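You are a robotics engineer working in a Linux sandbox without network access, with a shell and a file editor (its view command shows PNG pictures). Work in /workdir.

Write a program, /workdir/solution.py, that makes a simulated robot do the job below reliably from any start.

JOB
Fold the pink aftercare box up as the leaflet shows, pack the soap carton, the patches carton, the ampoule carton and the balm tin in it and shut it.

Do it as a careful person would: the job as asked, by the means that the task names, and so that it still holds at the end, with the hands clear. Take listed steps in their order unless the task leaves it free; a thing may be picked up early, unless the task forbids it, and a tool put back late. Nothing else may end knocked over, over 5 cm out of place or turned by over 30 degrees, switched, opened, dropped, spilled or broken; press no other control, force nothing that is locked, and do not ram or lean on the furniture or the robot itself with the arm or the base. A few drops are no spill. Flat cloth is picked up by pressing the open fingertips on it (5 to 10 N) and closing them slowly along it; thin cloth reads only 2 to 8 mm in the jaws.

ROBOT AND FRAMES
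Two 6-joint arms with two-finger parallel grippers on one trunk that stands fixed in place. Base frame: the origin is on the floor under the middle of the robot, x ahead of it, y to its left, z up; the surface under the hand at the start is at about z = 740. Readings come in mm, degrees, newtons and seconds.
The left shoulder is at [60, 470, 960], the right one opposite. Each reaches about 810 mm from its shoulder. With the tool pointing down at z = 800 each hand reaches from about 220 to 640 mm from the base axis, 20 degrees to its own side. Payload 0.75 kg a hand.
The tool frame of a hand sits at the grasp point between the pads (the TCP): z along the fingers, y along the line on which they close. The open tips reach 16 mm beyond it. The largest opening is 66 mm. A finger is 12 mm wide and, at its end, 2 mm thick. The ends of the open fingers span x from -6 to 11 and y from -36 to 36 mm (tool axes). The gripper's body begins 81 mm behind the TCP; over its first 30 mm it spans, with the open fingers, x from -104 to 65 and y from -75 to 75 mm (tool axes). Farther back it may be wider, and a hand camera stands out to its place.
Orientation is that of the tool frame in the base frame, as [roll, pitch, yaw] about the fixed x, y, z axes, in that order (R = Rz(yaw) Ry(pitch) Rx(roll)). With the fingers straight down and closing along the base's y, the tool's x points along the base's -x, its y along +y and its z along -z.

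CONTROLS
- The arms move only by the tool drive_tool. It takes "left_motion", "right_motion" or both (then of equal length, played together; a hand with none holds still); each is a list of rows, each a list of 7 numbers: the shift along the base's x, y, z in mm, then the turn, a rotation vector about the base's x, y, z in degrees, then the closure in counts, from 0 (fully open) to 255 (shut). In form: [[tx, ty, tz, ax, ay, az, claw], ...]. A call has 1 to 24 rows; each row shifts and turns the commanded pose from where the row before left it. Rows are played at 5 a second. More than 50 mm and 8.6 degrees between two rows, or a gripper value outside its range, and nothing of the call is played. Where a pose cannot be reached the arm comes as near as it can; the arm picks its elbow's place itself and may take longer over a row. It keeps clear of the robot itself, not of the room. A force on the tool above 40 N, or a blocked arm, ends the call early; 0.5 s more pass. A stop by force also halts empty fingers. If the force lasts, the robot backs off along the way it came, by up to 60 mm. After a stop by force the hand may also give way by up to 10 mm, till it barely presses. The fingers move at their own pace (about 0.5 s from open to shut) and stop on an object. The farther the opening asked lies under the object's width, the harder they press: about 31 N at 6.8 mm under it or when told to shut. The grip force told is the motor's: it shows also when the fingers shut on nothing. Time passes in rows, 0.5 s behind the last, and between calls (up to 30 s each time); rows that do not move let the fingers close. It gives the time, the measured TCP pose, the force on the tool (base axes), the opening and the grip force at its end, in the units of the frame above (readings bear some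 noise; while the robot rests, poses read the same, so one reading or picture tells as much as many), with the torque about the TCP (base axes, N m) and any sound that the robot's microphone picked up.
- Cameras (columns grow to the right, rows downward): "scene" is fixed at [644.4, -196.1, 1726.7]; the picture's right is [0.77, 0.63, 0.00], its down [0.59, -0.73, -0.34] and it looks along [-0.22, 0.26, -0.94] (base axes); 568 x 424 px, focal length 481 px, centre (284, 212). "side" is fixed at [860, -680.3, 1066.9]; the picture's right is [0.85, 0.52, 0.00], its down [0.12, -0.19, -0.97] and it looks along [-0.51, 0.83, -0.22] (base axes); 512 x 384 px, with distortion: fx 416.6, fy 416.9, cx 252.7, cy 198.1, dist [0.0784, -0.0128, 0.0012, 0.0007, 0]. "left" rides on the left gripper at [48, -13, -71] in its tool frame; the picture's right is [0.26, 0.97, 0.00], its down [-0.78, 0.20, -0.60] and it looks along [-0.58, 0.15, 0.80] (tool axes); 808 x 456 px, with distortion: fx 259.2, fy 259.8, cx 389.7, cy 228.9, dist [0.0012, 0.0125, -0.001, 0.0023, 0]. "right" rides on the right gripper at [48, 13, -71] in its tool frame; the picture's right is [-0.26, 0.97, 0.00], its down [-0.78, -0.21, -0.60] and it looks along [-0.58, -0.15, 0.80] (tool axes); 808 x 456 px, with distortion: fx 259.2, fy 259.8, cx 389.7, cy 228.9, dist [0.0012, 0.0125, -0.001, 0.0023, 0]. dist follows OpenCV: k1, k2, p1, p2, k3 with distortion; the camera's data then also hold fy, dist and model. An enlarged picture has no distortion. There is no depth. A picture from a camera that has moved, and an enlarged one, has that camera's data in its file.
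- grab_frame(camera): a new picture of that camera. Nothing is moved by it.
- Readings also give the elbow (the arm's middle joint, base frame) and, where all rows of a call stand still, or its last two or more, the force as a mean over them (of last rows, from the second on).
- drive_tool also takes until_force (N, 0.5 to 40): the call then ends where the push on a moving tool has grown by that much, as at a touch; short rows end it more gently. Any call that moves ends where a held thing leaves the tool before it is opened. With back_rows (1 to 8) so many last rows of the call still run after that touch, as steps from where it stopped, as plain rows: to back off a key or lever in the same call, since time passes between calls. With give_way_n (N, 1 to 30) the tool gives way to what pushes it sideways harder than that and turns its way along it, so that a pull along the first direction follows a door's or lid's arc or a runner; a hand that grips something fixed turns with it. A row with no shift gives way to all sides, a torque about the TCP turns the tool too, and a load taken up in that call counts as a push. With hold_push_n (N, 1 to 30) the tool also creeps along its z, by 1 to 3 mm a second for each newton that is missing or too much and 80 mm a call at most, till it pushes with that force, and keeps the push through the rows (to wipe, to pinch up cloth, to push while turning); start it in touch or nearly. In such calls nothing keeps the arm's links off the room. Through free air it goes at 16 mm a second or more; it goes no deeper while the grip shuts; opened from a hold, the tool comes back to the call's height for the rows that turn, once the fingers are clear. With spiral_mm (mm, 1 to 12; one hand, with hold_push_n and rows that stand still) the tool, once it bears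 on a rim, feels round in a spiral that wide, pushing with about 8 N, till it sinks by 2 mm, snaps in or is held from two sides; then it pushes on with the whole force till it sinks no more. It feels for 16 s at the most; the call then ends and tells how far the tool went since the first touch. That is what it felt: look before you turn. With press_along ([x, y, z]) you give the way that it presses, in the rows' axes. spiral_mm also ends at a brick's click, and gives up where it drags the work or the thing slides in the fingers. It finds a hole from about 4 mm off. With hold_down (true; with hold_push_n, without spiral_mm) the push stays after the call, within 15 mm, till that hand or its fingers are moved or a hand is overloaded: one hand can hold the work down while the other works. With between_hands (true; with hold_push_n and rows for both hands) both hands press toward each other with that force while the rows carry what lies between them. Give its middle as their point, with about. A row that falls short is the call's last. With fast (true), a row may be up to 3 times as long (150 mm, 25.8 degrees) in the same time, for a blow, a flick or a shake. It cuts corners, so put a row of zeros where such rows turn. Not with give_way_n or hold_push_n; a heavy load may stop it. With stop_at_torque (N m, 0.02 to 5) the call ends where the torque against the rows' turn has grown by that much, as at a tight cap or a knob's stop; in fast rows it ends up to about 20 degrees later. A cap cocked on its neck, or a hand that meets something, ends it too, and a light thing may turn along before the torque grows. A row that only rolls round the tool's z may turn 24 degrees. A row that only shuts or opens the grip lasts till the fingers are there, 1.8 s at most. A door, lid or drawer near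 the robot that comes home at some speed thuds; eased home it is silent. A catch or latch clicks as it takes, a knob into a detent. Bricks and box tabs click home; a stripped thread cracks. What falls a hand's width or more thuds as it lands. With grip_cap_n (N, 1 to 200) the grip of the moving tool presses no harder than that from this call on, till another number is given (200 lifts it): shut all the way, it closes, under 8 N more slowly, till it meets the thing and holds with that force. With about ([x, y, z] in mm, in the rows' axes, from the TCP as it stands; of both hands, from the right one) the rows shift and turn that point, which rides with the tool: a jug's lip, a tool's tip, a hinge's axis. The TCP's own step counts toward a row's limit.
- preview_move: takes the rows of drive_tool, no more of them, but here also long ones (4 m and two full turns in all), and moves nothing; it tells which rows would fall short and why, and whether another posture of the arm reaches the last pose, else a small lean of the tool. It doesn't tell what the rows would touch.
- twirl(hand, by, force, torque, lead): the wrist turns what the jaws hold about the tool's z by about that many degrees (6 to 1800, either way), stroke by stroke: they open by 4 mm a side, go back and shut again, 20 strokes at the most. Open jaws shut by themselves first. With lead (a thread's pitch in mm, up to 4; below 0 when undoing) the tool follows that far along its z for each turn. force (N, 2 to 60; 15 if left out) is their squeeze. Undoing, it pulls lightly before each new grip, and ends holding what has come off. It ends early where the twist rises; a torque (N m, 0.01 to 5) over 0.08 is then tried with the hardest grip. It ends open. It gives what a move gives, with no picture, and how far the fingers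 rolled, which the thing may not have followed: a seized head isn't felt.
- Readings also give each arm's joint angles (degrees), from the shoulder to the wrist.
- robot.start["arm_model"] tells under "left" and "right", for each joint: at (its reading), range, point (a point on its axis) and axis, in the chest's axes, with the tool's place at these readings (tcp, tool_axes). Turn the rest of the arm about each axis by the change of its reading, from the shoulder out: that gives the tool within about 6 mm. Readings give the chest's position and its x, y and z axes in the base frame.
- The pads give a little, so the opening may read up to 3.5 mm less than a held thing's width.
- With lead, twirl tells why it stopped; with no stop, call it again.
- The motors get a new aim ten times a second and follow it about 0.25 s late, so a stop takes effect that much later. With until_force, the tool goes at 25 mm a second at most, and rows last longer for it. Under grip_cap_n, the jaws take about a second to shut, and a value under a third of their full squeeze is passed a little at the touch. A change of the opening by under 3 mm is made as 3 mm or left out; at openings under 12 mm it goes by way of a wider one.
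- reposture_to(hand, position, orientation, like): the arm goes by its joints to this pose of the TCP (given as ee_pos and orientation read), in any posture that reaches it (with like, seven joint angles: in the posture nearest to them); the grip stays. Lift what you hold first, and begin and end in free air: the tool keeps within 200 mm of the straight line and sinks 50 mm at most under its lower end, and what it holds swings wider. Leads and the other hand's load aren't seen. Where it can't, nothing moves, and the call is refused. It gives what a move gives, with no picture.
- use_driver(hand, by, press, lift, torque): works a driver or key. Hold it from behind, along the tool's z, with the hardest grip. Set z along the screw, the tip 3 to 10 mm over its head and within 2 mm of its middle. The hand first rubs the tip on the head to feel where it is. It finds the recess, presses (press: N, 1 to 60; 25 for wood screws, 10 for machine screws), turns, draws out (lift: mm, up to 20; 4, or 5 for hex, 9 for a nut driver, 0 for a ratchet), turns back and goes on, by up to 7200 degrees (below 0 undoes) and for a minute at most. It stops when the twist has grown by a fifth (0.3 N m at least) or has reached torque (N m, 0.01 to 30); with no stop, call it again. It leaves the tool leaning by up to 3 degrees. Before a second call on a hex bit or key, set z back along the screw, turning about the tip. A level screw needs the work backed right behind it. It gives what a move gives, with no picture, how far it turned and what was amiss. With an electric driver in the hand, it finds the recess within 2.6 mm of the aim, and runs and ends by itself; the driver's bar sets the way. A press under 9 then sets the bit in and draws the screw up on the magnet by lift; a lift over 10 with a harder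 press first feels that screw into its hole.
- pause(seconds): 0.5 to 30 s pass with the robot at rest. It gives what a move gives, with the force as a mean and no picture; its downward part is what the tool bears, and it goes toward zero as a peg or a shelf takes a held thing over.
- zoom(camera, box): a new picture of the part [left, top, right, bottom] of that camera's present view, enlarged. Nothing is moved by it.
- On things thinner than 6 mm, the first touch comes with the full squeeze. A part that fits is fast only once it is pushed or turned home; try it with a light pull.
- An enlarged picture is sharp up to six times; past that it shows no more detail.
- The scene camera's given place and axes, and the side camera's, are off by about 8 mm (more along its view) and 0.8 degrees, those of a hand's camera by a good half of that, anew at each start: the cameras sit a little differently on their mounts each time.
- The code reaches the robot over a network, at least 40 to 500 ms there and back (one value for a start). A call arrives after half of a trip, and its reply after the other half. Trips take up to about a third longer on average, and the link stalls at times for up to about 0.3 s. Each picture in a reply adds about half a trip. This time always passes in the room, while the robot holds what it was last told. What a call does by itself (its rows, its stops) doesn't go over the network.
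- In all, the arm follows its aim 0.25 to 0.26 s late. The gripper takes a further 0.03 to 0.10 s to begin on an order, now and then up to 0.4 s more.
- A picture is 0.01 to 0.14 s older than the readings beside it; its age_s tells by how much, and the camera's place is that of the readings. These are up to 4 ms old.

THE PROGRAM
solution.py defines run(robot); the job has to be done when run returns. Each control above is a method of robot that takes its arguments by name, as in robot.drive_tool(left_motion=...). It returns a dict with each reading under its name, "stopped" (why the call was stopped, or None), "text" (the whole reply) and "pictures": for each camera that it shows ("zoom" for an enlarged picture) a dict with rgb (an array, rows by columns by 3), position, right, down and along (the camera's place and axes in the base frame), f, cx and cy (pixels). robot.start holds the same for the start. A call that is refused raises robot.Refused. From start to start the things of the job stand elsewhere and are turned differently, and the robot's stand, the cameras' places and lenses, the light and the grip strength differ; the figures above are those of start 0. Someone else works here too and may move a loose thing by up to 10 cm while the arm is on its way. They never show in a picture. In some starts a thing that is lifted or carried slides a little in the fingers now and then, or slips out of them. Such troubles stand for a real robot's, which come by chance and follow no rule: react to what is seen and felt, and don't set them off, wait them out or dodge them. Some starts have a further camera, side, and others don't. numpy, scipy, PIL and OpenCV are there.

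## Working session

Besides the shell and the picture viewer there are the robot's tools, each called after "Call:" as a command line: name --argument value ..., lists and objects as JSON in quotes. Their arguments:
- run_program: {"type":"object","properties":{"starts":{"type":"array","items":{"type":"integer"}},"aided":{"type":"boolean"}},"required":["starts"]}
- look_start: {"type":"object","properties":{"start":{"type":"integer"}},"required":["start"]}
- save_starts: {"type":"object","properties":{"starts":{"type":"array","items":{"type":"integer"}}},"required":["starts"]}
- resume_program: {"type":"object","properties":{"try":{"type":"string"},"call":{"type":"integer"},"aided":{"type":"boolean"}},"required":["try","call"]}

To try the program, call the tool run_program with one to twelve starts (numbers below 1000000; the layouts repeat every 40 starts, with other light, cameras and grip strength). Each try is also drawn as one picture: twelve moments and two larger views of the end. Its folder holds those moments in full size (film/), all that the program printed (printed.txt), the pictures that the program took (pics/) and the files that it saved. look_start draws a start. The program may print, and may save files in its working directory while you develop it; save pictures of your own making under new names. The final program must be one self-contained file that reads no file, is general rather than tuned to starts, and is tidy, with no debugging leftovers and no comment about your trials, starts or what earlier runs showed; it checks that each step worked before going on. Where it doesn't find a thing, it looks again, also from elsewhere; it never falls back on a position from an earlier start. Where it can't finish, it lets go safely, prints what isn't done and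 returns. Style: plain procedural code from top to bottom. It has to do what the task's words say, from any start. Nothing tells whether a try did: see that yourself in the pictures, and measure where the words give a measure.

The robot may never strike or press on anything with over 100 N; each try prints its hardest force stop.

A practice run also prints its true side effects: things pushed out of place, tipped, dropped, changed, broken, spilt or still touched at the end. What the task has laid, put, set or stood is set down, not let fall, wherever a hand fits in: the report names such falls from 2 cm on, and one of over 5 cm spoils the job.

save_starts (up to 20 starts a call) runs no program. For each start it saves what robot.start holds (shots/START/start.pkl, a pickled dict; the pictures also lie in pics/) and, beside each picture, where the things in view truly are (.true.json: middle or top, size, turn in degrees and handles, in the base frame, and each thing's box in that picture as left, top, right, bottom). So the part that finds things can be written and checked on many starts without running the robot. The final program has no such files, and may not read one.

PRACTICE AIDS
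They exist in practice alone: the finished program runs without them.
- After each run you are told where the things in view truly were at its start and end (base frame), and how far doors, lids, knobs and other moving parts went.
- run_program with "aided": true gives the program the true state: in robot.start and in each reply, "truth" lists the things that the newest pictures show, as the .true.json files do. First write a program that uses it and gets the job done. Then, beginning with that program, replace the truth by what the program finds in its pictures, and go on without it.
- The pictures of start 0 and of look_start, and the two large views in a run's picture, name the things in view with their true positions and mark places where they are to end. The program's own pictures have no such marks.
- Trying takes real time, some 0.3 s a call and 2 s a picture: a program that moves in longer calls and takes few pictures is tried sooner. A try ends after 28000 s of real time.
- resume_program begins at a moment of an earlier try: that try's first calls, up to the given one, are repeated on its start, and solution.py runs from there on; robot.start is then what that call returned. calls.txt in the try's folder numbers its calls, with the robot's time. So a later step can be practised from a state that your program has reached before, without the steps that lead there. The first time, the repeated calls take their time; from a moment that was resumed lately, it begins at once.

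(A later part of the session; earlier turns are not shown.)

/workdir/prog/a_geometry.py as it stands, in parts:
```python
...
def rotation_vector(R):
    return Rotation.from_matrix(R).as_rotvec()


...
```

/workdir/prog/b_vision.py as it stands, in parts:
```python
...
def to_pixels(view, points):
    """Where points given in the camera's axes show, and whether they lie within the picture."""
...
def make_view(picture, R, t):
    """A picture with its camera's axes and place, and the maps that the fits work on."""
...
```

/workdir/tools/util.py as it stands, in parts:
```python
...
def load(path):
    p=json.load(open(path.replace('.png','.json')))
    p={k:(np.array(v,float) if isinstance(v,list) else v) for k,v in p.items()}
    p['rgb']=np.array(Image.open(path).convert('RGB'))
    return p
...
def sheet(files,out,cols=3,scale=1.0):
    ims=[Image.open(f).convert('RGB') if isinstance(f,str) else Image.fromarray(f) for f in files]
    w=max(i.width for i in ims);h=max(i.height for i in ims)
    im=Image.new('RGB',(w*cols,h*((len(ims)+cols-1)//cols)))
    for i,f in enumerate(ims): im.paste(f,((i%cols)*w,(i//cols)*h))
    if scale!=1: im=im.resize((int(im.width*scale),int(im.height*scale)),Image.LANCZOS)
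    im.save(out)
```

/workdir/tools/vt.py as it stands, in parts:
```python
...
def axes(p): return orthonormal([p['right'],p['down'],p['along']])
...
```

```bash
cd /workdir && head -c 29000 src/mot0.py
```

```text
class Abort(Exception): pass
SAG=np.radians([0,0.15,0.1,0.6,0.55,0]); FRIC=np.radians([0.24,0.8,0.6,0.2,0.2,0.42])
COMP=np.radians([.72,.22,.27,1.5,.62,5]); W={'log':[]}
def grav(M,q):
    p,R,J,P=fk(M,q,True); A=J[3:].T; tau=np.zeros(6)
    for m,c,l in [(0.8,(P[1]+P[2])/2,2),(0.45,(P[2]+P[3])/2,3),(0.45,P[4]*.7+P[3]*.3,4),(0.15,P[5],5),(0.75,p-R[:,2]*115-R[:,0]*10,6)]:
        tau[:l]+=(A[:l]*np.cross((c-P[:l])/1000,[0,0,-9.81*m])).sum(1)
    return tau
def set_box(x,y,yaw): W['Rb']=axis_rot([0,0,1],np.radians(yaw)); W['tb']=np.array([x,y,740.])
def true_pose(h,r=None):
    a=W[h]; r=r or W['r']; q=ik(a['M'],*read_pose(r,h),read_q(r,h))[0]; return fk(a['M'],q+a['dq'])
def tip_off(w,f): return np.array([2.5,f*w/2,16.])
def tip_now(h,f=0):
    p,R=true_pose(h); return W['Rb'].T@(p+R@tip_off(W['r'][h+'_gripper_width'],f)-W['tb'])
def pose(tip,z,x,w=0,f=0,F=(0,0,0)):
    R=W['Rb']@tool(z,x); F=W['Rb']@np.array(F,float); o=R@tip_off(w,f); return (W['tb']+W['Rb']@np.array(tip,float)-o,R,w,np.r_[F/1000,np.cross(o/1000,F)])
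def play(aims,**kw):
    import re
    n=max(len(v) for v in aims.values()); k=0
    while k<n:
        rows={}; m=0
        for h,v in aims.items():
            p0,R0=W[h]['cmd']; rows[h]=[]
            for i in range(k,min(n,k+24)):
                p,R,c=v[min(i,len(v)-1)]; d=np.r_[p-p0,np.degrees(logr(R@R0.T))]; d/=max(1,np.linalg.norm(d[:3])/49,np.linalg.norm(d[3:])/8.5)
                rows[h].append(list(d)+[c]); p0=p0+d[:3]; R0=rotv(np.radians(d[3:]))@R0
            W[h]['cmd']=(p0,R0)
        r=W['r']=W['robot'].drive_tool(**{h+'_motion':v for h,v in rows.items()},**kw); W['n']+=1
        odd(r)
        if r['stopped']:
            LOG('STOP',W['n'],r['stopped'][:80])
            if 'limit' in r['stopped']: raise Abort('force stop')
            for h in rows: W[h]['cmd']=read_pose(r,h); W[h]['lost']=True
            if 'left the tool' not in r['stopped']: return r['stopped']
            k+=max(0,int(re.search(r'row (\d+)',r['stopped']).group(1))-1)
        else: k+=24
def rows_for(h,path,speed,turn=35):
    a=W[h]; M=a['M']; rows=[]
    for p,R,w,F in path:
        p0,R0,w0,F0=a['at']; dr=logr(R@R0.T); n=int(max(np.linalg.norm(p-p0)/speed,np.degrees(np.linalg.norm(dr))/turn,abs(w-w0)/min(120,speed*.7),np.linalg.norm(F[:3]-F0[:3])*100)*5+0.999) or 1
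        for k in range(1,n+1):
            q,e=ik(M,p0+(p-p0)*k/n,rotv(dr*k/n)@R0,a['q'])
            if e>1: raise Abort('unreachable %s %d %s %s'%(h,e,p.round(),np.degrees(q).round()))
            qf=q+COMP*(fk(M,q,True)[2].T@(F0+(F-F0)*k/n))
            a['dir']=np.clip(a['dir']+np.degrees(qf-a.get('qf',a['q']))/0.15,-1,1); a['q']=q; a['qf']=qf
            pc,Rc=fk(M,qf-a['dq']-SAG*grav(M,q)+FRIC*a['dir'])
            if 'check' in W: W['check'](h,q,w0+(w-w0)*k/n)
            rows.append((pc,Rc,a.get('claw') or int(round(255*min(1,1-(w0+(w-w0)*k/n-a.get('squeeze',0))/66)))))
        a['at']=(p,R,w,F)
    return rows
def go(speed=120,kw={},**paths):
    return play({h:rows_for(h,p if isinstance(p,list) else [p],speed) for h,p in paths.items()},**kw)
def snap(tag,cams=('side',),c=(0,0,25),size=170):
    out={}
    for cam in cams:
        sd=W['cams'][cam]
        if W.get('dry'): continue
        if cam in('left','right'): z=W['robot'].grab_frame(camera=cam); pic=z['pictures'][cam]
        else:
            d=W['tb']+W['Rb']@np.array(c,float)-sd['position']; D=d@sd['along']; u=sd['f']*(d@sd['right'])/D+sd['cx']; v=sd['f']*(d@sd['down'])/D+sd['cy']; w=size*sd['f']/D
            H,Wd=sd['rgb'].shape[:2]
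            z=W['robot'].zoom(camera=cam,box=[max(0,int(u-w)),max(0,int(v-w*.75)),min(Wd,int(u+w)),min(H,int(v+w*.75))])
        W['n']+=1
        for t in z.get('truth',[]):
            if 'now' in t: out[''.join(w[0] for w in t['name'].split()[3:]) if t['name'][-3:]!='lid' else 'lid']=round(t['now'])
            elif t['name']=='pink aftercare box': out['box']=t['centre']+[t['yaw'],t['tilt']]
    r=W['r']; LOG(tag,W['n'],{k:v for k,v in out.items() if v},*[(h[0],tip_now(h,W[h].get('f',0)).round(1).tolist(),r[h+'_wrist_force']) for h in('left','right')])
    return out
def LOG(*a): print(*a,file=open('log.txt','a'))
def mark(tag):
    pickle.dump({k:v for k,v in W.items() if k!='robot'},open(f'st_{tag}.pkl','wb')); LOG('MARK',tag,W['n'])
def begin(robot,dq):
    S=robot.start; W.update(robot=robot,r=S,n=0,cams=S['pictures'])
    for h,s in (('left',1),('right',-1)):
        M=make_model(S,h); p=np.array([330,250*s,1000.]); R=tool([0,0,-1],[-1,0,0])
        W['r']=robot.reposture_to(hand=h,position=list(p),orientation=[180,0,180]); W['n']+=1
        W[h]=dict(M=M,cmd=(p,R),at=(p,R,66,np.zeros(6)),q=ik(M,p,R,read_q(W['r'],h))[0],dq=np.radians(dq[h]),dir=np.zeros(6))
def resume(robot,blob):
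    import base64,zlib
    W.update(pickle.loads(zlib.decompress(base64.b64decode(blob)))); W['robot']=robot
DQ5={'left':[-0.3,0,0.3,0.8,-0.7,-2.7],'right':[0,-0.2,0.7,0.9,-1.3,1.0]}

def box_truth(dry=None):
    if W.get('dry'): return dry and set_box(*dry)
    z=W['robot'].grab_frame(camera='side'); W['n']+=1
    b=[t for t in z['truth'] if t['name']=='pink aftercare box'][0]; set_box(b['centre'][0],b['centre'][1],b['yaw']); LOG('box',b['centre'],b['yaw'])
def drag(h,at,d,z=(0,0,-1),x=(-1,0,0),F=12):
    at=np.array(at,float); u=unit(d)*F*0.4; tb=W['tb']+W['Rb']@[*d,0]
    go(**{h:[pose([*at,75],z,x),pose([*at,15],z,x)]})
    go(30,**{h:[pose([*at,3],z,x),pose([*at,3],z,x,F=(0,0,-F))]}); at=at+d
    go(40,**{h:[pose([*at,3],z,x,F=(u[0],u[1],-F))]})
    go(**{h:[pose([*at,3],z,x),pose([*at,75],z,x)]}); W['tb']=tb; box_truth()

def toward(h,tip,b):
    u=W['Rb'].T@(W['tb']-[60,470 if h=='left' else -470,740])+tip; u[2]=0; u=unit(u); b=np.radians(b)
    return u*np.sin(b)-[0,0,np.cos(b)],-u
def pin(h,at,b,F=14,zx=None,top=2.5):
    tip=np.array([*at,top+5*np.sin(np.radians(b))]); z,x=zx or toward(h,tip,b); W[h]['f']=0
    go(**{h:[pose(tip+[0,0,80],z,x),pose(tip+[0,0,12],z,x)]}); go(25,**{h:[pose(tip,z,x),pose(tip,z,x,F=(0,0,-F))]}); W[h]['pin']=(pose(tip,z,x),pose(tip+[0,0,90],z,x))
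def unpin(h): go(**{h:list(W[h]['pin'])})
def park(h,x=330,y=250,z=1000): go(200,**{h:(np.array([x,y*(1 if h=='left' else -1),z],float),tool([0,0,-1],[-1,0,0]),W[h]['at'][2],np.zeros(6))})
def run(robot):
    try: main(robot)
    except Abort as e: print(e); LOG(e)
def shift2(x,y,yaw,N=11):
    at={'right':np.array([20,-10,5.]),'left':np.array([0,190,2.5])}; zx={'right':toward('right',at['right'],28),'left':toward('left',at['left'],0)}
    def P(h,up=0,F=(0,0,0)): return pose(at[h]+[0,0,up],*zx[h],F=F)
    go(left=P('left',80)); go(**{h:[P(h,80),P(h,12)] for h in at}); go(25,**{h:[P(h),P(h,0,(0,0,-N))] for h in at})
    R0,t0=W['Rb'],W['tb']; y0=np.degrees(np.arctan2(R0[1,0],R0[0,0])); paths={h:[] for h in at}; n=int(max(abs(yaw-y0)/3,np.hypot(x-t0[0],y-t0[1])/8))+2
    set_box(x,y,yaw); d={h:W['Rb'].T@(W['tb']-t0)+at[h]-W['Rb'].T@R0@at[h] for h in at}; a=np.radians(yaw-y0)+1e-6
    F={h:0.4*N*d[h]/np.hypot(np.linalg.norm(d[h]),a*100)+s*0.4*N*a*100/np.hypot(np.linalg.norm(d[h]),a*100)*np.array([0.9,0,0])+[0,0,-N] for h,s in(('right',1),('left',-1))}
    for k in [0,0,0]+list(np.linspace(0,1,n)):
        set_box(t0[0]+(x-t0[0])*k,t0[1]+(y-t0[1])*k,y0+(yaw-y0)*k)
        for h in at: paths[h].append(P(h,0,F[h]))
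    go(100,**paths); go(**{h:[P(h),P(h,80)] for h in at}); box_truth()
def pincher(h,hinge,d,xs,lean=0):
    """pose maker: inner tip a inside the hinge, hand tilted by t (outer finger rises)"""
    d=np.array([*d,0.]); x=np.cross([0,0,1],d)*xs; R0=tool([0,0,-1],x); f=-int(np.sign(R0[:,1]@d)); W[h]['f']=f; R0=R0@axis_rot([0,1,0],np.radians(lean))
    def P(t,w,N=0,a=7,up=0):
        R=axis_rot(np.cross(d,[0,0,1]),np.radians(t))@R0; return pose(np.array([*hinge,2.5+up])-a*d,R[:,2],R[:,0],w,f,(0,0,-N))
    return P,f
def wait(s):
    r=W['robot'].pause(seconds=s); W['n']+=1; odd(r)
def width_for(th,t,a,L=49.7):
    th,t=np.radians([th,t]); e=np.array([L*np.cos(th)+1.2*np.sin(th)+a,L*np.sin(th)-1.2*np.cos(th)-1.3])
    w=e@[np.cos(t),np.sin(t)]-0.105*(e@[-np.sin(t),np.cos(t)])
    if e@[-np.sin(t),np.cos(t)]>0: w=max(w,(a*np.sin(th)+1.2+1.3*np.cos(th))/np.sin(th-t))
    return w
def G(h): LOG('   grip',W['r'][h+'_gripper_width'],W['r'][h+'_grip_force'])
def vtouch(h,P,f,a=7,w=64):
    g=lambda v,p,**k: go(v,k,**{h:p})
    g(120,[P(3,w,0,a,20),P(3,w,0,a,8)]); g(20,[P(3,w,0,a),P(3,w,12,a)]); zi=tip_now(h,f)[2]; e1=tip_now(h,-f)[2]-zi-w*np.sin(np.radians(3))
    g(20,[P(-2.3,w,12,a),P(-7,w,12,a,5.3)]); zo=tip_now(h,-f)[2]; e2=zo-tip_now(h,f)[2]+w*np.sin(np.radians(7))
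    t=np.degrees((zo-zi-(e1+e2)/2)/w)-0.5; LOG('V',round(zi,1),round(zo,1),round(e1,1),round(e2,1),round(t,1)); return t
def catch(h,P,f,L,a=7,top=48,hold=4,N=20):
    A=W[h]; g=lambda v,p,**k: go(v,k,**{h:p}); w=min(65,L+a+6); travel(h,P(3,w,0,a,90))
    t=vtouch(h,P,f,a,w)+0.4
    g(20,[P(t,w,N,a)]); A['claw']=255
    g(100,[P(t,L+a,N,a)]*3+[P(t+3.5*k/6,L+a,N,a) for k in range(1,7)],grip_cap_n=8); G(h)
    g(100,[P(top,L+a-3,N,a)]); wait(hold); G(h); A['claw']=0; LOG('s1',truth())
    g(40,[P(top,66,10,a),P(top,66,0,a,8),P(5,66,0,a,8)]); resync(h); tr=truth(); LOG('rel',tr,W['tb'][:2]); return tr
def stroke(h,P,f,L,a,th0,goal,hold=5,cap=11,N=20,top=44,t0=2):
    A=W[h]; g=lambda v,p,**k: go(v,k,**{h:p}); wd=lambda: W['r'][h+'_gripper_width'] if not W.get('dry') else A['at'][2]
    g(60,[P(t0+2,66,0,a,8)]); g(25,[P(t0+2,66,0,a),P(t0,66,N,a)])
    w0=min(65,width_for(th0,t0,a,L)); ar=a
    if W.get('dbg'): snap('down',('side',h),W['dbg'],80)
    if th0<50: A['squeeze']=8; g(35,[P(t0,w0,N,a)]*4,grip_cap_n=8); G(h); ar=a+(wd()-w0 if wd()>w0-5.5 and th0<40 else 0)
    if th0>=40: th0+=8
    hh=L*np.sin(np.radians(th0-t0))-ar*np.sin(np.radians(t0)); path=[]; top=min(top,np.degrees(np.arcsin(min(1,0.65*L/ar)))); r=ar*np.sin(np.radians(top))
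    for th in np.linspace(th0,goal,int((goal-th0)/9)+2):
        x=np.radians(th); t=max([t0]+[t for t in np.arange(t0,top,0.5) if L*np.sin(x-np.radians(t))-ar*np.sin(np.radians(t))>=max(min(hh,22),hh-0.6*(th-th0)) or th-t>90])
        if th>90+top: t=min(t,1+np.degrees(np.arctan2(r*np.sin(x)-1.2*np.cos(x)-1.3,ar+r*np.cos(x)+1.2*np.sin(x))))
        path.append((th,t,width_for(th,t,ar,L)))
    done=path[:1]; out=[]
    while len(done)<len(path):
        k=len(done); part=[p for p in path[k:] if p[2]>path[k-1][2]-9] or path[k:k+1]; done+=part
        A['squeeze']=5 if part[0][0]-part[0][1]<52 else 1
        g(60,[P(t,w,N,a) for th,t,w in part],grip_cap_n=8 if part[0][0]<105 else cap); th,t,w=part[-1]; out.append((round(th),round(t),round(w),wd(),W['r'][h+'_grip_force'],round(W['r'][h+'_wrist_force'][2])))
        if W.get('dbg'): snap(str(out[-1]),('side',h),W['dbg'],80)
        if wd()>w+4: g(60,[P(t,wd(),N,a)]); break
    LOG(round(ar,1),out); wait(hold); LOG('s',truth(),W['tb'][:2]); A['squeeze']=0
    g(40,[P(t,66,10,a),P(t,66,0,a,8),P(5,66,0,a,8)]); resync(h); tr=truth(); LOG('rel',tr,W['tb'][:2]); return tr
def flat_fold(h,name,hinge,d,xs,L,goal,a=7,ln=0,N=21):
    P,f=pincher(h,hinge,d,xs,ln); W[h]['C']=(*hinge,25); th=catch(h,P,f,L,a,N=N).get(name,28)
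    for i in range(3):
        a=min(L*0.72 if goal<145 else L+4,58-L*np.cos(np.radians(th))); top=min(goal,75+a*2*49.7/L)
        th=stroke(h,P,f,L,a,th,top,N=N).get(name,0.6*(top-3))
        if top==goal and th>0.6*goal-8: break
    go(**{h:P(5,66,0,a,90)})
def truth(box=(150,110,420,280)):
    if W.get('dry'): return {}
    z=W['robot'].zoom(camera='side',box=list(box)); W['n']+=1; out={}
    for t in z['truth']:
        if 'now' in t and not any(t['name'].endswith(k) for k in W.get('skip',())): out[''.join(w[0] for w in t['name'].split()[3:]) if t['name'][-5:]!='x lid' else 'lid']=round(t['now'])
        elif t['name']=='pink aftercare box': set_box(t['centre'][0],t['centre'][1],t['yaw'])
    return {k:v for k,v in out.items() if v}
def recentre(h,x,y,at=(0,20),tol=6):
    for i in range(3):
        t=W['Rb'].T@(np.array([x,y,740])-W['tb'])
        if np.linalg.norm(t)<tol: break
        z,xx=toward(h,np.array([*at,0.]),0); W[h]['at']=W[h]['at']; drag(h,at,t[:2],z,xx)
def resync(h,force=False):
    a=W[h]
    if a.pop('lost',False) or force:
        p,R=a['cmd']; W['r']=W['robot'].reposture_to(hand=h,position=list(p),orientation=list(Rot.from_matrix(R).as_euler('xyz',degrees=True)),like=W['r'][h+'_joint angles']); W['n']+=1
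def lean(bx,by):
    return unit([np.tan(np.radians(bx)),np.tan(np.radians(by)),-1])
def ear(h,sx,sy,bx=(4,-14),by=(8,20),goal=130,z=14,r=45,w=30):
    x=(0,-1,0); f=sx*int(np.sign(tool([0,0,-1],x)[0,1])); W[h]['f']=f
    def P(e,F=0,up=0):
        k=np.clip((e-60)/70,0,1); k2=np.clip(e/70,0,1); zz=lean(-sx*(bx[0]+(bx[1]-bx[0])*k),-sy*(by[0]+(by[1]-by[0])*k2)); c,s=np.cos(np.radians(e)),np.sin(np.radians(e))
        u=np.array([-sx*s,sy*c,0]); n=np.array([sx*c,sy*s,0])
        pts=np.array([[i*(5+.32*d),f*(0.1*d,2+.47*d)[j],-d] for d in (0,30) for i in (-1,1) for j in (0,1)])@tool(zz,x).T
        return pose(np.array([sx*88.5,sy*63.3,z+up])+r*u+(1.2-(pts@n).min())*n,zz,x,w,f,-F*n)
    C=(sx*60,sy*60,25)
    go(**{h:[P(-18,0,70),P(-18)]}); go(40,**{h:[P(0),P(20,1),P(40,1.5),P(60,1.5)]}); LOG('e60',truth()); go(40,**{h:[P(75,2),P(90,2)]}); LOG('e90',truth())
    go(40,**{h:[P(e,2) for e in np.linspace(90,goal,4)[1:]]}); wait(5); LOG('egoal',truth())
    go(60,**{h:[P(e) for e in (110,90,70,55)]+[P(55,0,70)]}); resync(h); LOG('rel',truth(),W['tb'][:2])
def settle(x,y,yaw,tol=7):
    for i in range(4):
        y0=np.degrees(np.arctan2(W['Rb'][1,0],W['Rb'][0,0]))
        if abs(y0-yaw)<3 and np.hypot(*(W['tb'][:2]-[x,y]))<tol: break
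        shift2(x,y,yaw)
    park('right')
def front_geo(phi,T,r):
    d=lambda a: np.array([-np.cos(np.radians(a)),np.sin(np.radians(a))])
    return np.array([-66.5,1.2])+51.2*d(phi)+6.8*d((phi+T)/2)+r*d(T)+1.2*d(T-90)
def front_up(h='right',x0=8,T0=18):
    x=(-1,0,0); f=-int(np.sign(tool([0,0,-1],x)[1,1])); W[h]['f']=f; C=(0,-70,35)
    def P(phi,T,b=16,F=0,w=30,d=(0,0)):
        t=np.radians(b+6); up=np.array([-np.sin(t),np.cos(t)]); k=np.clip((T-(b+60))/30,0,1)
        p=(front_geo(phi,T,48.5)-11*up)*(1-k)+k*front_geo(phi,T,38)+d
        return pose([x0,*p],lean(0,b),x,w,f,F*np.array([0,np.sin(np.radians(T)),np.cos(np.radians(T))]))
    go(**{h:[P(0,T0,d=(-10,70)),P(0,T0,d=(-10,10))]}); go(30,**{h:[P(0,T0,d=(-10,0)),P(0,T0,d=(1,0))]}); LOG('touch',truth())
    go(40,**{h:[P(T*0.45-8*(1-T/90),T,F=1.5) for T in (30,45,60,75,90)]}); LOG('T90',truth())
    go(40,**{h:[P(min(88,T*0.45),T,F=2.5) for T in (110,130,150,170)]}); wait(5); LOG('T170',truth())
    go(60,**{h:[P(min(88,T*0.45),T) for T in (150,130,110)]+[P(50,110,d=(-15,40))]}); resync(h); tr=truth(); LOG('rel',tr,W['tb'][:2]); return tr
def front_roll(phi0,T0,h='right',x0=8):
    x=(-1,0,0); f=int(np.sign(tool([0,0,-1],x)[1,1])); W[h]['f']=f; C=(0,-70,35)
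    def P(phi,T,b=10,F=0,w=66,d=(0,0),r=36,down=0):
        p=front_geo(phi,T,r)+d; return pose([x0,*p],lean(0,b),x,w,f,F*np.array([0,np.sin(np.radians(T)),np.cos(np.radians(T))])-[0,0,down])
    def L(tag): LOG(tag,truth(),tip_now(h,f).round(1),W['r'][h+'_wrist_force'],W['r'][h+'_gripper_width'],W['r'][h+'_grip_force'])
    go(**{h:[P(phi0,T0,16,d=(-15,40)),P(phi0,T0,16,d=(-12,4))]})
    go(40,**{h:[P(np.interp(T,(T0,195),(phi0,84)),T,np.interp(T,(130,200),(16,8)),F=3) for T in np.linspace(T0+10,195,6)]}); L('T195'); wait(2); L('T195')
    wf=lambda T,r=36: front_geo(90,T,r)[0]+68
    go(30,**{h:[P(86,210,6,4,wf(210)+6)]}); L('held'); mark('held')
    for T in (225,240,255):
        go(30,dict(grip_cap_n=10),**{h:[P(90,T,2,2,wf(T)+4,down=10)]}); L(T)
    snap('',('side',),C,110); mark('deep'); W[h]['claw']=255
    for cap in (10,20,30):
        go(20,dict(grip_cap_n=cap),**{h:[P(90,270,2,0,9,down=8)]*8}); L('pinch')
    snap('',('side',h),C,110); wait(4); W[h]['claw']=0
    go(30,**{h:[P(90,270,2,0,40,(15,0)),P(90,270,8,0,40,(15,70))]}); resync(h); LOG('rel',truth(),W['tb'][:2]); snap('',('side',h),C,130)

def odd(r):
    o=[l[:110] for l in r.get('text','').split('\n') if l and not l.startswith(('clock','left_','right_','chest','right joints','left joints','truth'))]
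    if o and not W.get('dry'): LOG('  TEXT',W['n'],o[:2])
def hold_front(down=12,x0=8):
    h='right'; x=(-1,0,0); W[h]['f']=0
    P=lambda z,d=0,w=30: pose([x0,-63,z],lean(0,2),x,w,0,(0,0,-d))
    go(**{h:[P(80)]}); go(60,**{h:[P(22)]}); W[h]['claw']=255
    go(30,dict(grip_cap_n=25),**{h:[P(22,0,9)]*7}); go(30,**{h:[P(22,down,9)]}); G(h); W[h]['hold']=(P(22,0,9),P(22),P(85))
def let_front():
    a,b,c=W['right']['hold']; go(30,right=a); W['right']['claw']=0; go(60,right=[b]*5+[c]); resync('right')
def carry(x,y,yaw,down=12,x0=8):
    P=lambda z,d=0,w=30: pose([x0,-63,z],lean(0,2),(-1,0,0),w,0,(0,0,-d))
    go(30,right=P(22,0,9)); set_box(x,y,yaw); go(40,right=[P(22,0,9),P(22,down,9)]); W['right']['hold']=(P(22,0,9),P(22),P(85)); truth(); LOG('carried',W['tb'],np.degrees(logr(W['Rb'])[2]))
def posture(h,p,R):
    M=W[h]['M']; best=None
    for q3 in (0,-1.2,1.2):
        for q5 in (-2,0,2):
            q,e=ik(M,p,R,[0.7,0.5,1.6,q3,1.0,q5]); c=e*100+abs(q[3])+abs(q[5])*.3+(q[4]<0)*5
            if best is None or c<best[0]: best=(c,q)
    return best[1]
def travel(h,target):
    a=W[h]; q0=a['q']; q1=posture(h,*target[:2]); n=int(np.abs(q1-q0).max()/0.1)+2
    go(200,**{h:[(*fk(a['M'],q0+(q1-q0)*k/n),target[2],np.zeros(6)) for k in range(1,n+1)]})
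def dirv(a): return np.array([0,np.cos(np.radians(a)),np.sin(np.radians(a))])
def lid_geo(b,T,r,out=0): return np.array([0,66.5,1.2])+51*dirv(b)+r*dirv(T)+out*dirv(T-90)
def back_up(lf,h='left',top=62):
    W[h]['f']=0
    def P(T,w,out=0):
        F=T*0.87+lf; return pose(lid_geo(0.58*T,T,123.2)+(24+out)*dirv(F),-dirv(F-T*0.1),(-1,0,0),w)
    travel(h,P(0,30,70)); go(60,**{h:P(0,30)}); W[h]['claw']=255; go(30,dict(grip_cap_n=15),**{h:[P(0,3)]*4}); G(h)
    go(60,**{h:[P(T,3) for T in np.linspace(0,top,8)]}); wait(4); LOG('up',truth(),W['tb'][:2])
    go(60,**{h:[P(T,3) for T in np.linspace(top,35,4)]}); W[h]['claw']=0; go(60,**{h:[P(35,30)]*5+[P(35,30,60)]}); resync(h); tr=truth(); LOG('rel',tr,W['tb'][:2]); return tr
def lid_pose(b,T,F=0,d=(0,0,0)):
    ln=np.clip(113-T,22,48); z=lean(0,-ln); r=np.interp(T,(100,150),(85,92)); nrm=np.array([0,np.cos(np.radians(ln)),-np.sin(np.radians(ln))])
    return pose(lid_geo(b,T,r,1.2+max(0,(123-r)*np.tan(np.radians(108-ln-T)))*(T<100))+5*nrm*np.sign(nrm@dirv(T-90))+d,z,(0,-1,0),0,0,F*dirv(T+90))
def lid_push(b0,T0,Ts,B,h='left'):
    P=lid_pose; W[h]['f']=0; back=45*dirv(max(T0,35)-15)
    go(**{h:[(W[h]['at'][0]+[0,0,50],*W[h]['at'][1:])]}); travel(h,P(b0,T0,d=back+(0,15,110))); go(**{h:[P(b0,T0,d=back+(0,15,-5)),P(b0,T0,d=8*dirv(T0-90))]})
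    for part in Ts:
        go(50,**{h:[P(B(T),T,1.5) for T in part]}); wait(1); tr=truth2(); LOG(part[-1],tr,W['tb'][:2],tip_now(h).round(1),W['r'][h+'_wrist_force'])
        if part[-1] in (108,140,160,180): snap('',('side',),(0,0,60),170)
        if abs(tr.get('bw',0)+tr.get('lid',0)-part[-1])>25 and not W.get('dry'): raise Abort('lost lid')
def back_push(b0,T0,h='left'):
    B=lambda T: np.interp(T,(T0,108),(b0,64)); lid_push(b0,T0,((T0,50,60,70),(80,90,100,108)),B); wait(4)
    go(60,**{h:[lid_pose(B(T),T) for T in (95,80,65,55)]+[lid_pose(B(55),55,d=(0,55,20)),lid_pose(B(55),55,d=(0,55,120))]}); tr=truth2(); LOG('rel',tr); return tr
def corner(T,b=90,F=0,d=(0,0,0)):
    x=(-1,0,0); f=-int(np.sign(tool([0,0,-1],x)[1,1])); W['left']['f']=f; ln=np.interp(T,(50,100,143,160,180),(40,46,51,41,28)); r=np.interp(T,(95,135),(85,48))
    p=lid_geo(b,T,r,2.5+max(0,(123-r)*np.tan(np.radians(115-ln-T)))*(T<100)); w=min(66,(68.5-lid_geo(90,max(T,137),48,2.5)[1])/np.cos(np.radians(ln)))
    return pose(p+d,lean(0,-ln),x,w,f,F*dirv(T+90))
def tuck(T,ph,out=0,r=30,F=0):
    z=lean(0,30); p=lid_geo(90,T,123.2)+r*dirv(T+ph)+(1.2+out)*dirv(T+ph-90); n=dirv(T+ph+90); e=dirv(30); k=np.clip((n@e)/0.3,-1,1)
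    return pose(p-5*e*k,z,(0,-1,0),24,0,F*n)
def shut(b0,T0,ph,h='left',ln=35):
    x=(1,0,0); f=int(np.sign(tool([0,0,-1],x)[1,1])); W['right']['f']=0
    S=lambda y,z: pose([0,y,z],lean(0,30),(0,-1,0),24); P=corner; C=(0,0,70)
    travel('right',S(-95,100)); go(right=[S(-90,34)]); go(30,right=S(-73,34))
    B=lambda T: np.interp(T,(T0,110,130),(b0,78,90)); back=np.array([0,32,0])
    travel(h,P(T0,b0,d=back+(0,0,100))); go(**{h:[P(T0,b0,d=back+(0,0,5)),P(T0,b0,d=8*dirv(T0-90))]})
    for part in ((T0,60,70,80,90,100),(110,120,130,137,143)):
        go(50,**{h:[P(T,B(T),1.5) for T in part if T>=T0]}); wait(1); snap(part[-1],('side',),C,150)
    mark('corner'); go(right=[S(-115,50),tuck(143,ph,30,70),tuck(143,ph,20)]); snap('over',('side',),C,150)
    go(40,right=[tuck(143,ph)]+[tuck(143,p,F=(p-50)/12) for p in np.linspace(ph,100,5)]); snap('bent',('side',),C,150)
    go(40,left=[P(T,F=3.5) for T in (150,156,161)],right=[tuck(T,p,F=5) for T,p in((148,104),(153,108),(158,109))]); snap('158',('side',),C,150)
    go(40,left=[P(T,F=4.5) for T in (165,169)],right=[tuck(T,p,r=r,F=5) for T,p,r in((162,106,28),(166,102,22))]); snap('166',('side',),C,150)
    go(60,right=[tuck(166,102,15,22),tuck(166,102,50,0)]); snap('off',('side',),C,150); mark('in')
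    go(30,left=[P(T,F=5) for T in (172,176,180)]+[P(182,F=12)]); wait(4); snap('down',('side',),C,150); mark('down')
    go(30,**{h:[P(180),P(180,d=(0,5,30))]}); go(**{h:P(180,d=(0,5,130))}); LOG('rel',truth2()); wait(10); snap('',('side',),C,150)
def reflap(b,T,lf,to,h='left'):
    P=lambda F,w,out=0: pose(lid_geo(b,T,123.2)+(24+out)*dirv(F),-dirv(F),(-1,0,0),w)
    travel(h,P(T+lf,30,70)); go(60,**{h:P(T+lf,30)}); W[h]['claw']=255; go(30,dict(grip_cap_n=15),**{h:[P(T+lf,3)]*4}); G(h)
    go(60,**{h:[P(T+a,3) for a in np.linspace(lf,to,6)]}); LOG('bent',truth2()); wait(5); LOG('bent',truth2())
    go(60,**{h:[P(T+a,3) for a in np.linspace(to,to+20,3)]}); W[h]['claw']=0; go(60,**{h:[P(T+to+20,30)]*5+[P(T+to+20,30,60)]}); resync(h); LOG('rel',truth2())
def truth2():
    if W.get('dry'): return {}
    a=truth(); z=W['robot'].zoom(camera='scene',box=[130,60,440,330]); W['n']+=1
    for t in z['truth']:
        if t['name'].endswith('back wall'): W['bw']=round(t['now'])
        if t['name'].endswith('box lid'): a['lid']=round(t['now'])
        if t['name'].endswith(('carton','tin')): W.setdefault('items',{})[t['name'].split()[0]]=t['centre']+[t['yaw']]
    if not any(t['name'].endswith('back wall') for t in z['truth']) and 'bw' not in a:
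        l=[t for t in z['truth'] if t['name'].endswith('box lid')]
        if l: T=np.degrees(np.arcsin(np.clip((l[0]['centre'][2]-741.2)/np.abs(51+61.6*np.exp(1j*np.radians(a['lid']))),-1,1))); c=W['Rb'].T@(l[0]['centre']-W['tb']); W['bw']=round(np.degrees(np.arctan2(c[2]-1.2,c[1]-66.5)-np.angle(51+61.6*np.exp(1j*np.radians(a['lid'])))))
    a.setdefault('bw',W.get('bw',0)); return a
def base_pose(tip,z,x,w=0,F=(0,0,0)):
    Rb,tb=W['Rb'],W['tb']; set_box(0,0,0); p=pose(tip,z,x,w,0,F); W['Rb'],W['tb']=Rb,tb; return p
def rake(name,wd,H,pull,N=3):
    x,y,z,yaw=W['items'][name]; R=axis_rot([0,0,1],np.radians(yaw)); p0=np.array([x,y,8+H])+R@[0,wd/2+11,0]; u=p0-[60,-470,p0[2]]; d=np.linalg.norm(u); u/=d
    def P(s,up=0,F=0):
        b=np.arcsin(max(0.3,(d-s*0.5-582)/221)); return base_pose(p0-R[:,1]*s+[0,0,up-11/np.tan(b+0.31)],u*np.sin(b)-[0,0,np.cos(b)],-R[:,1],30,(0,0,-F))
    travel('right',P(0,70)); go(right=P(0,14)); go(20,right=[P(0),P(0,0,N)]); LOG('press',W['r']['right_wrist_force'],true_pose('right')[0]); snap('',('right',))
    go(50,right=[P(s,0,N) for s in np.linspace(0,pull,6)[1:]]); LOG(W['r']['right_wrist_force'],true_pose('right')[0])
    go(40,right=[P(pull),P(pull-6,15)]); go(right=P(pull-6,80)); truth2(); LOG(W['items'][name])
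def shift_tin(d):
    x,y,z,yaw=W['items']['balm']; R=axis_rot([0,0,1],np.radians(yaw)); h='right'
    P=lambda up,w,s=(0,0),F=0: base_pose(np.array([x,y,8+8+up])+R@[*s,0],R@lean(0,6),-R[:,1],w,(0,0,-F))
    travel(h,P(70,60)); go(80,right=P(0,60)); W[h]['claw']=255; go(60,dict(grip_cap_n=10),right=[P(0,46)]*6); G(h)
    go(60,right=[P(8,46),P(8,46,d)]); go(20,right=P(0,46,d,2)); W[h]['claw']=0; go(40,right=[P(0,56,d)]*5+[P(70,56,d)]); resync(h); truth2(); LOG(W['items']['balm'])
def pack(name,wd,at,turn=0,op=4,tilt=0):
    x,y,z,yaw=W['items'][name]; h='right'; yb=np.degrees(logr(W['Rb'])[2]); yaw=yb if name=='balm' else yaw; R=axis_rot([0,0,1],np.radians(yaw-turn))
    P=lambda up,w: base_pose([x,y,8+8+up],axis_rot([0,0,1],np.radians(yaw))@lean(0,tilt),-R[:,0],w)
    travel(h,P(70,wd+14)); go(80,right=P(0,wd+14)); W[h]['claw']=255; go(60,dict(grip_cap_n=10),right=[P(0,wd)]*6); G(h)
    xx=axis_rot([0,0,1],np.radians(-turn))@[-1,0,0]; Q=lambda up,w,F=0: pose([*at,2.5+8+up],lean(0,tilt),xx,w,0,(0,0,-F))
    go(right=[P(62,wd),Q(66,wd)]); go(60,right=Q(8,wd)); go(20,right=Q(0,wd,2)); W[h]['claw']=0; go(40,right=[Q(0,wd+op)]*5); G(h); go(60,right=Q(80,wd+op)); resync(h)
    truth2(); it=W['items'][name]; LOG(name,(W['Rb'].T@(it[:3]-W['tb'])).round(),it[3],W['tb'])
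```

```bash
cd /workdir && cat tools/vt.py tools/util.py tools/dry.py tools/last.py tools/mk.py src/kin0.py; ls exp; ls runs | tail -20; cat /tmp/t1.py
```

```text
# vision test helpers
import sys,glob,json,pickle,time; sys.path.insert(0,'/workdir/tools')
import util
for f in sorted(glob.glob('/workdir/prog/[a-z]_*.py')): exec(open(f).read())
def axes(p): return orthonormal([p['right'],p['down'],p['along']])
def draw(view,fit):
    im=view['rgb'].copy(); im[view['open']==0]//=2; im[...,2][view['open']==0]+=60
    pts,pix,n,pan=box_edges(view,fit['box'],panel_frames(fit['angles']))
    if len(pts):
        off,drop=find_steps(view['pink'],view['open'],pix,n,3)
        for p,o,d in zip(pix,off,drop): cv2.circle(im,(int(p[0]+.5),int(p[1]+.5)),2,(0,140,0) if d>.15 and abs(o)<2 else (0,0,255),-1)
    return im
FLAT={n:0. for n in NAMES[1:]}
import json, numpy as np, cv2
from PIL import Image
def load(path):
    p=json.load(open(path.replace('.png','.json')))
    p={k:(np.array(v,float) if isinstance(v,list) else v) for k,v in p.items()}
    p['rgb']=np.array(Image.open(path).convert('RGB'))
    return p
def project(p,P):
    P=np.asarray(P,float); d=P-p['position']
    z=d@p['along']; x=d@p['right']/z; y=d@p['down']/z
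    if 'dist' in p:
        k1,k2,p1,p2,k3=p['dist']; r2=x*x+y*y; g=1+k1*r2+k2*r2*r2+k3*r2**3
        x,y=x*g+2*p1*x*y+p2*(r2+2*x*x), y*g+p1*(r2+2*y*y)+2*p2*x*y
    return np.stack([p['f']*x+p['cx'],p.get('fy',p['f'])*y+p['cy']],-1)
def rectify(p,c,yaw,xr,yr,s,z=742):
    a=np.radians(yaw); X,Y=np.meshgrid(np.arange(xr[0],xr[1],1/s),np.arange(yr[1],yr[0],-1/s))
    P=np.stack([c[0]+np.cos(a)*X-np.sin(a)*Y,c[1]+np.sin(a)*X+np.cos(a)*Y,0*X+z],-1)
    uv=project(p,P).astype(np.float32)
    im=cv2.remap(p['rgb'],uv[...,0],uv[...,1],cv2.INTER_CUBIC)
    h,w=p['rgb'].shape[:2]
    return im,(uv[...,0]>2)&(uv[...,0]<w-3)&(uv[...,1]>2)&(uv[...,1]<h-3)
def sheet(files,out,cols=3,scale=1.0):
    ims=[Image.open(f).convert('RGB') if isinstance(f,str) else Image.fromarray(f) for f in files]
    w=max(i.width for i in ims);h=max(i.height for i in ims)
    im=Image.new('RGB',(w*cols,h*((len(ims)+cols-1)//cols)))
    for i,f in enumerate(ims): im.paste(f,((i%cols)*w,(i//cols)*h))
    if scale!=1: im=im.resize((int(im.width*scale),int(im.height*scale)),Image.LANCZOS)
    im.save(out)
# dry run of solution.py experiment: reach, wrist pitch, clearances (platform, table, other hand)
import sys,numpy as np,pickle,os
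from scipy.spatial.distance import cdist
os.chdir('/tmp'); G={}; exec(open('/workdir/solution.py').read(),G); W=G['W']
def boxpts(x,y,z,s=10):
    g=np.meshgrid(*[np.linspace(a,b,max(2,int((b-a)/s)+2)) for a,b in (x,y,z)]); return np.stack([k.ravel() for k in g],1)
def body(h):
    s=13 if h=='right' else -13
    return np.vstack([boxpts((-22,20),(-75,75),(-95,-70)),boxpts((40,59),(s-12,s+12),(-88,-68)),boxpts((-117,-63),(-28,28),(-135,-94),14),boxpts((-65,30),(-35,35),(-200,-95),20)])
def fingers(w):
    P=[]
    for z,x0,x1,t in ((16,-2.5,7.5,2),(0,-9,10,9),(-15,-15,14,16),(-30,-22,18,23),(-47,-28,27,26),(-65,-20,20,26)):
        for f in (1,-1):
            for x in np.linspace(x0,x1,4):
                for y in (0,t): P.append([x,f*(w/2+y),z])
    return np.array(P)
B={h:body(h) for h in('left','right')}; cur={}; worst={}
def check(h,q,w):
    p,R,J,P=G['fk'](W[h]['M'],q,True); b=B[h]@R.T+p; f=fingers(w)@R.T+p
    arm=np.linspace(P[2],P[4],12); cur[h]=(np.vstack([b,f]),arm); a=cur[h][0]
    m={h[0]+'pitch':abs(np.degrees(q[4])),h[0]+'reach':600-np.linalg.norm(P[4]-P[1]),h[0]+'table':b[:,2].min()-740,h[0]+'plat':np.hypot(np.maximum(a[:,0]-190,0),np.maximum(a[:,2]-833,0)).min(),
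       h[0]+'lim':np.degrees(np.minimum(q-W[h]['M']['range'][:,0],W[h]['M']['range'][:,1]-q).min())}
    o=cur.get('left' if h=='right' else 'right')
    if o: m['hands']=min(cdist(a,o[0]).min(),cdist(a,o[1]).min()-30,cdist(arm,o[0]).min()-30,cdist(arm,o[1]).min()-60)
    for k,v in m.items(): worst[k]=min(worst.get(k,1e9),v)
LIM=dict(pitch=12,reach=15,table=15,plat=20,lim=10,hands=25)
class Fake:
    start=pickle.load(open('/workdir/shots/%s/start.pkl'%(sys.argv[1] if len(sys.argv)>1 else 5),'rb'))
    def drive_tool(s,**k):
        bad={k:round(v) for k,v in worst.items() if v<LIM[k if k=='hands' else k[1:]]}; worst.clear()
        if bad: print('  call',W['n']+1,bad)
        return {**W['r'],'stopped':None}
    def reposture_to(s,**k): return W['r']
    def pause(s,**k): return W["r"]
res=G['resume']
def resume(r,b):
    res(r,b); W.update(dry=True,check=check)
    for h in('left','right'): check(h,W[h]['q'],W[h]['at'][2])
    worst.clear()
G['resume']=resume; G["LOG"]=lambda *a:print(a[0],end=" ") if str(a[0])!="   grip" else 0; G['mark']=lambda t:None
W.update(dry=True,check=check); G['run'](Fake()); print()
# usage: last.py [cols] [scale] [first] [last] -> prints log, sheet of pics in /tmp/a.png
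import sys,glob,os; sys.path.insert(0,'/workdir/tools')
from util import *
d=sorted(glob.glob('/workdir/runs/*'))[-1]; print(d)
if os.path.exists('/tmp/a.png'): os.remove('/tmp/a.png')
if os.path.exists(d+'/log.txt'): print(open(d+'/log.txt').read())
a=sys.argv[1:]
def wide(f):
    j=json.load(open(f.replace('.png','.json'))); return 'side' in f or ('zoom' in f and j['f']<900)
fs=[f for f in sorted(glob.glob(d+'/pics/*.png')) if '/000_' not in f and (len(a)<5 or a[4] in f) and not wide(f)]
fs=fs[int(a[2]) if len(a)>2 else 0:int(a[3]) if len(a)>3 else None]
if fs: sheet(fs,'/tmp/a.png',int(a[0]) if a else 4,float(a[1]) if len(a)>1 else 0.7)
# usage: mk.py exp.py [state.pkl] -> solution.py
import sys,pickle,zlib,base64,numpy as np
src=''.join(open(f'/workdir/src/{n}.py').read() for n in ('kin0','mot0'))
if len(sys.argv)>2:
    W=pickle.load(open(sys.argv[2],'rb'))
    for p in W['cams'].values(): p['rgb']=np.zeros(p['rgb'].shape[:2],np.uint8)
    W['r'].pop('pictures',None)
    src+='BLOB=%r\n'%base64.b64encode(zlib.compress(pickle.dumps(W))); print('resume at call',W['n'])
open('/workdir/solution.py','w').write(src+open(sys.argv[1]).read())
import numpy as np, time, pickle
from scipy.spatial.transform import Rotation as Rot
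JOINTS=[0,1,3,4,5,6]
def rotv(v): return Rot.from_rotvec(v).as_matrix()
def logr(R): return Rot.from_matrix(R).as_rotvec()
def unit(v): v=np.asarray(v,float); return v/np.linalg.norm(v)
def axis_rot(a,t):
    K=np.array([[0,-a[2],a[1]],[a[2],0,-a[0]],[-a[1],a[0],0]])
    return np.eye(3)+np.sin(t)*K+(1-np.cos(t))*K@K
def make_model(start,hand):
    m=start['arm_model'][hand]; c=np.array([0,0,960.])
    U,_,Vt=np.linalg.svd(np.array(m['tool_axes']).T)
    return dict(at=np.radians(m['at'])[JOINTS],point=np.array(m['point'])[JOINTS]+c,axis=np.array([unit(m['axis'][j]) for j in JOINTS]),tcp=np.array(m['tcp'])+c,R=U@Vt,range=np.radians(m['range'])[JOINTS])
def fk(m,q,jac=False):
    R=np.eye(3);t=np.zeros(3);A=[];P=[]
    for a,p,d in zip(m['axis'],m['point'],q-m['at']):
        A.append(R@a);P.append(R@p+t)
        r=axis_rot(a,d); t=t+R@(p-r@p); R=R@r
    p=R@m['tcp']+t
    if not jac: return p,R@m['R']
    A=np.array(A);P=np.array(P)
    return p,R@m['R'],np.vstack([np.cross(A,p-P).T,A.T]),P
def ik(m,p,R,q):
    q=np.array(q,float);w=np.array([1,1,1,200,200,200.])
    for i in range(60):
        p1,R1,J,_=fk(m,q,True); e=np.r_[p-p1,logr(R@R1.T)]*w
        if np.abs(e).max()<0.01: break
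        J=J*w[:,None]; d=np.linalg.solve(J.T@J+4*np.eye(6),J.T@e)
        q=np.clip(q+d*min(1,0.4/np.abs(d).max()),m['range'][:,0],m['range'][:,1])
    return q,np.linalg.norm(e)
def read_pose(r,h): return np.array(r[h+'_ee_pos']),Rot.from_euler('xyz',r[h+'_orientation'],degrees=True).as_matrix()
def read_q(r,h): return np.radians(r[h+'_joint angles'])[JOINTS]
def tool(z,x):
    z=unit(z);x=unit(np.asarray(x,float)-z*np.dot(x,z));return np.array([x,np.cross(z,x),z]).T
e1.py
e2.py
e3.py
e4.py
e5.py
e6.py
034_start5
035_start5
036_start5
037_start5
038_start5
039_start5
040_start5
041_start5
042_start5
043_start5
044_start5
045_start5
046_start5
047_start5
048_start5
049_start5
050_start5
051_start5
052_start5
053_start5
exec(open('/workdir/tools/vt.py').read())
ims=[]
for s in range(40):
    for h in HANDS:
        f=f'/workdir/shots/{s}/pics/000_{h}.png'; p=util.load(f); v=make_view(p,axes(p),p['position'])
        T=[t for g in glob.glob(f'/workdir/shots/{s}/pics/*.true.json') for t in (lambda j:j if isinstance(j,list) else j['things'])(json.load(open(g))) if t['name']=='pink aftercare box'][0]
        t0=time.time(); b=search_box(v,flat_frame(340,125,-46),FLAT,110,45); t1=time.time(); r=fit_box(v,b,FLAT,{},(20,14,9,6,4,3,3),(15,4)); 
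        if s%4==0 or r['share']<.9: print(s,h,(r['box'][1]-T['centre']).round(),round(yaw_of(r['box'][0])-T['yaw'],1),r['found'],round(r['share'],2),round(r['sure'],2),round(t1-t0,2),round(time.time()-t1,2))
        if (r['share']<.9 and r['found']>60 or s in(0,18)) and len(ims)<9: ims.append(draw(v,r))
util.sheet(ims,'/tmp/a.png',3,0.65)
```

View /workdir/start0/pics/000_scene.png

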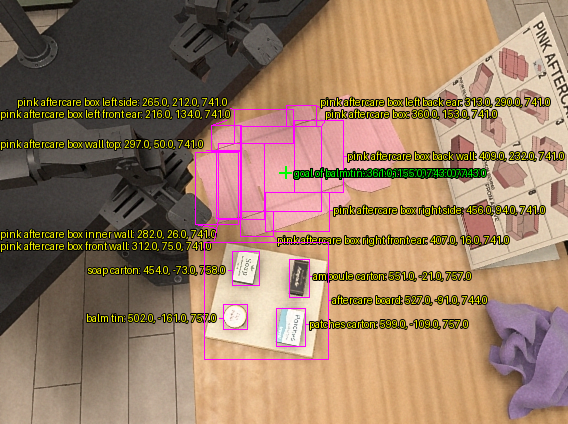

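View /workdir/start0/pics/000_left.png

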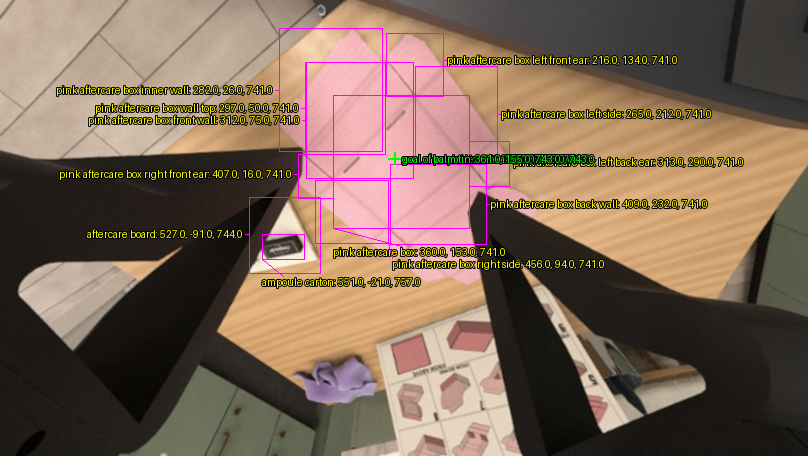

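```bash
cd /workdir && cat > /tmp/t2.py <<'EOF'
exec(open('/workdir/tools/vt.py').read())
S=pickle.load(open('/workdir/shots/3/start.pkl','rb')); print({k:(v if k!='rgb' else v.shape) for k,v in S['pictures']['left'].items()})
def read_pose(r,h): return np.array(r[h+'_ee_pos']),Rotation.from_euler('xyz',r[h+'_orientation'],degrees=True).as_matrix()
for h in HANDS:
    ts=[];Rs=[]
    for s in range(40):
        S=pickle.load(open(f'/workdir/shots/{s}/start.pkl','rb')); p=S['pictures'][h]; P,R=read_pose(S,h)
        ts.append((np.array(p['position'])-P)@R); Rs.append(R.T@axes(p))
    ts=np.array(ts); print(h,ts.mean(0).round(2),ts.std(0).round(2),np.round(np.mean(Rs,0),4).T.tolist(),np.degrees(np.std([rotation_vector(r@Rs[0].T) for r in Rs],0)).round(2))
    print([ (round(q['f']),round(q['cx']),round(q['cy']),q['rgb'].shape) for q in [pickle.load(open(f'/workdir/shots/{s}/start.pkl','rb'))['pictures'][h] for s in range(8)]])
ims=[]
for s,h in ((3,'left'),(7,'right')):
    S=pickle.load(open(f'/workdir/shots/{s}/start.pkl','rb')); p=S['pictures'][h]; P,R=read_pose(S,h)
    v=make_view(p,R.T@axes(p),(np.array(p['position'])-P)@R); im=(255*(p['rgb']/255.)**.5).astype(np.uint8)
    for f in (1,-1):
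        for col,a,b in (((255,0,0),(7.5,2,16),(18,23,-30)),((0,255,0),(7.5,0,16),(18,4.8,-30)),((0,0,255),(-2.5,0,16),(-22,4.8,-30)),((255,255,0),(-2.5,2,16),(-22,23,-30))):
            L=np.linspace(a,b,20); L[:,1]=f*(33+L[:,1]); pix,_=to_pixels(v,(L-v['t'])@v['R'])
            for q in pix: cv2.circle(im,(int(q[0]+.5),int(q[1]+.5)),1,col,-1)
    ims.append(im)
util.sheet(ims,'/tmp/a.png',1,1.3)
EOF
python3 /tmp/t2.py
```

```text
{'position': array([ 284.8,  107.9, 1073.2]), 'right': array([-0.2541,  0.967 ,  0.0233]), 'down': array([0.785, 0.192, 0.589]), 'along': array([ 0.5651,  0.1679, -0.8078]), 'f': 259.2, 'cx': 389.7, 'cy': 228.9, 'fy': 259.8, 'dist': array([ 0.0012,  0.0125, -0.001 ,  0.0023,  0.    ]), 'model': 'radial', 'age_s': 0.028, 'rgb': (456, 808, 3)}
left [ 48.29 -12.12 -70.58] [0.47 0.2  0.64] [[0.2558, 0.9667, 0.0002], [-0.7757, 0.2053, -0.5967], [-0.5769, 0.1525, 0.8025]] [0.06 0.06 0.06]
[(259, 390, 229, (456, 808, 3)), (259, 390, 229, (456, 808, 3)), (259, 390, 229, (456, 808, 3)), (259, 390, 229, (456, 808, 3)), (259, 390, 229, (456, 808, 3)), (259, 390, 229, (456, 808, 3)), (259, 390, 229, (456, 808, 3)), (259, 390, 229, (456, 808, 3))]
right [ 47.55  12.42 -71.29] [0.13 0.13 0.17] [[-0.2561, 0.9667, 0.0001], [-0.7756, -0.2054, -0.5968], [-0.5769, -0.1529, 0.8024]] [0.05 0.07 0.07]
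[(259, 390, 229, (456, 808, 3)), (259, 390, 229, (456, 808, 3)), (259, 390, 229, (456, 808, 3)), (259, 390, 229, (456, 808, 3)), (259, 390, 229, (456, 808, 3)), (259, 390, 229, (456, 808, 3)), (259, 390, 229, (456, 808, 3)), (259, 390, 229, (456, 808, 3))]
```

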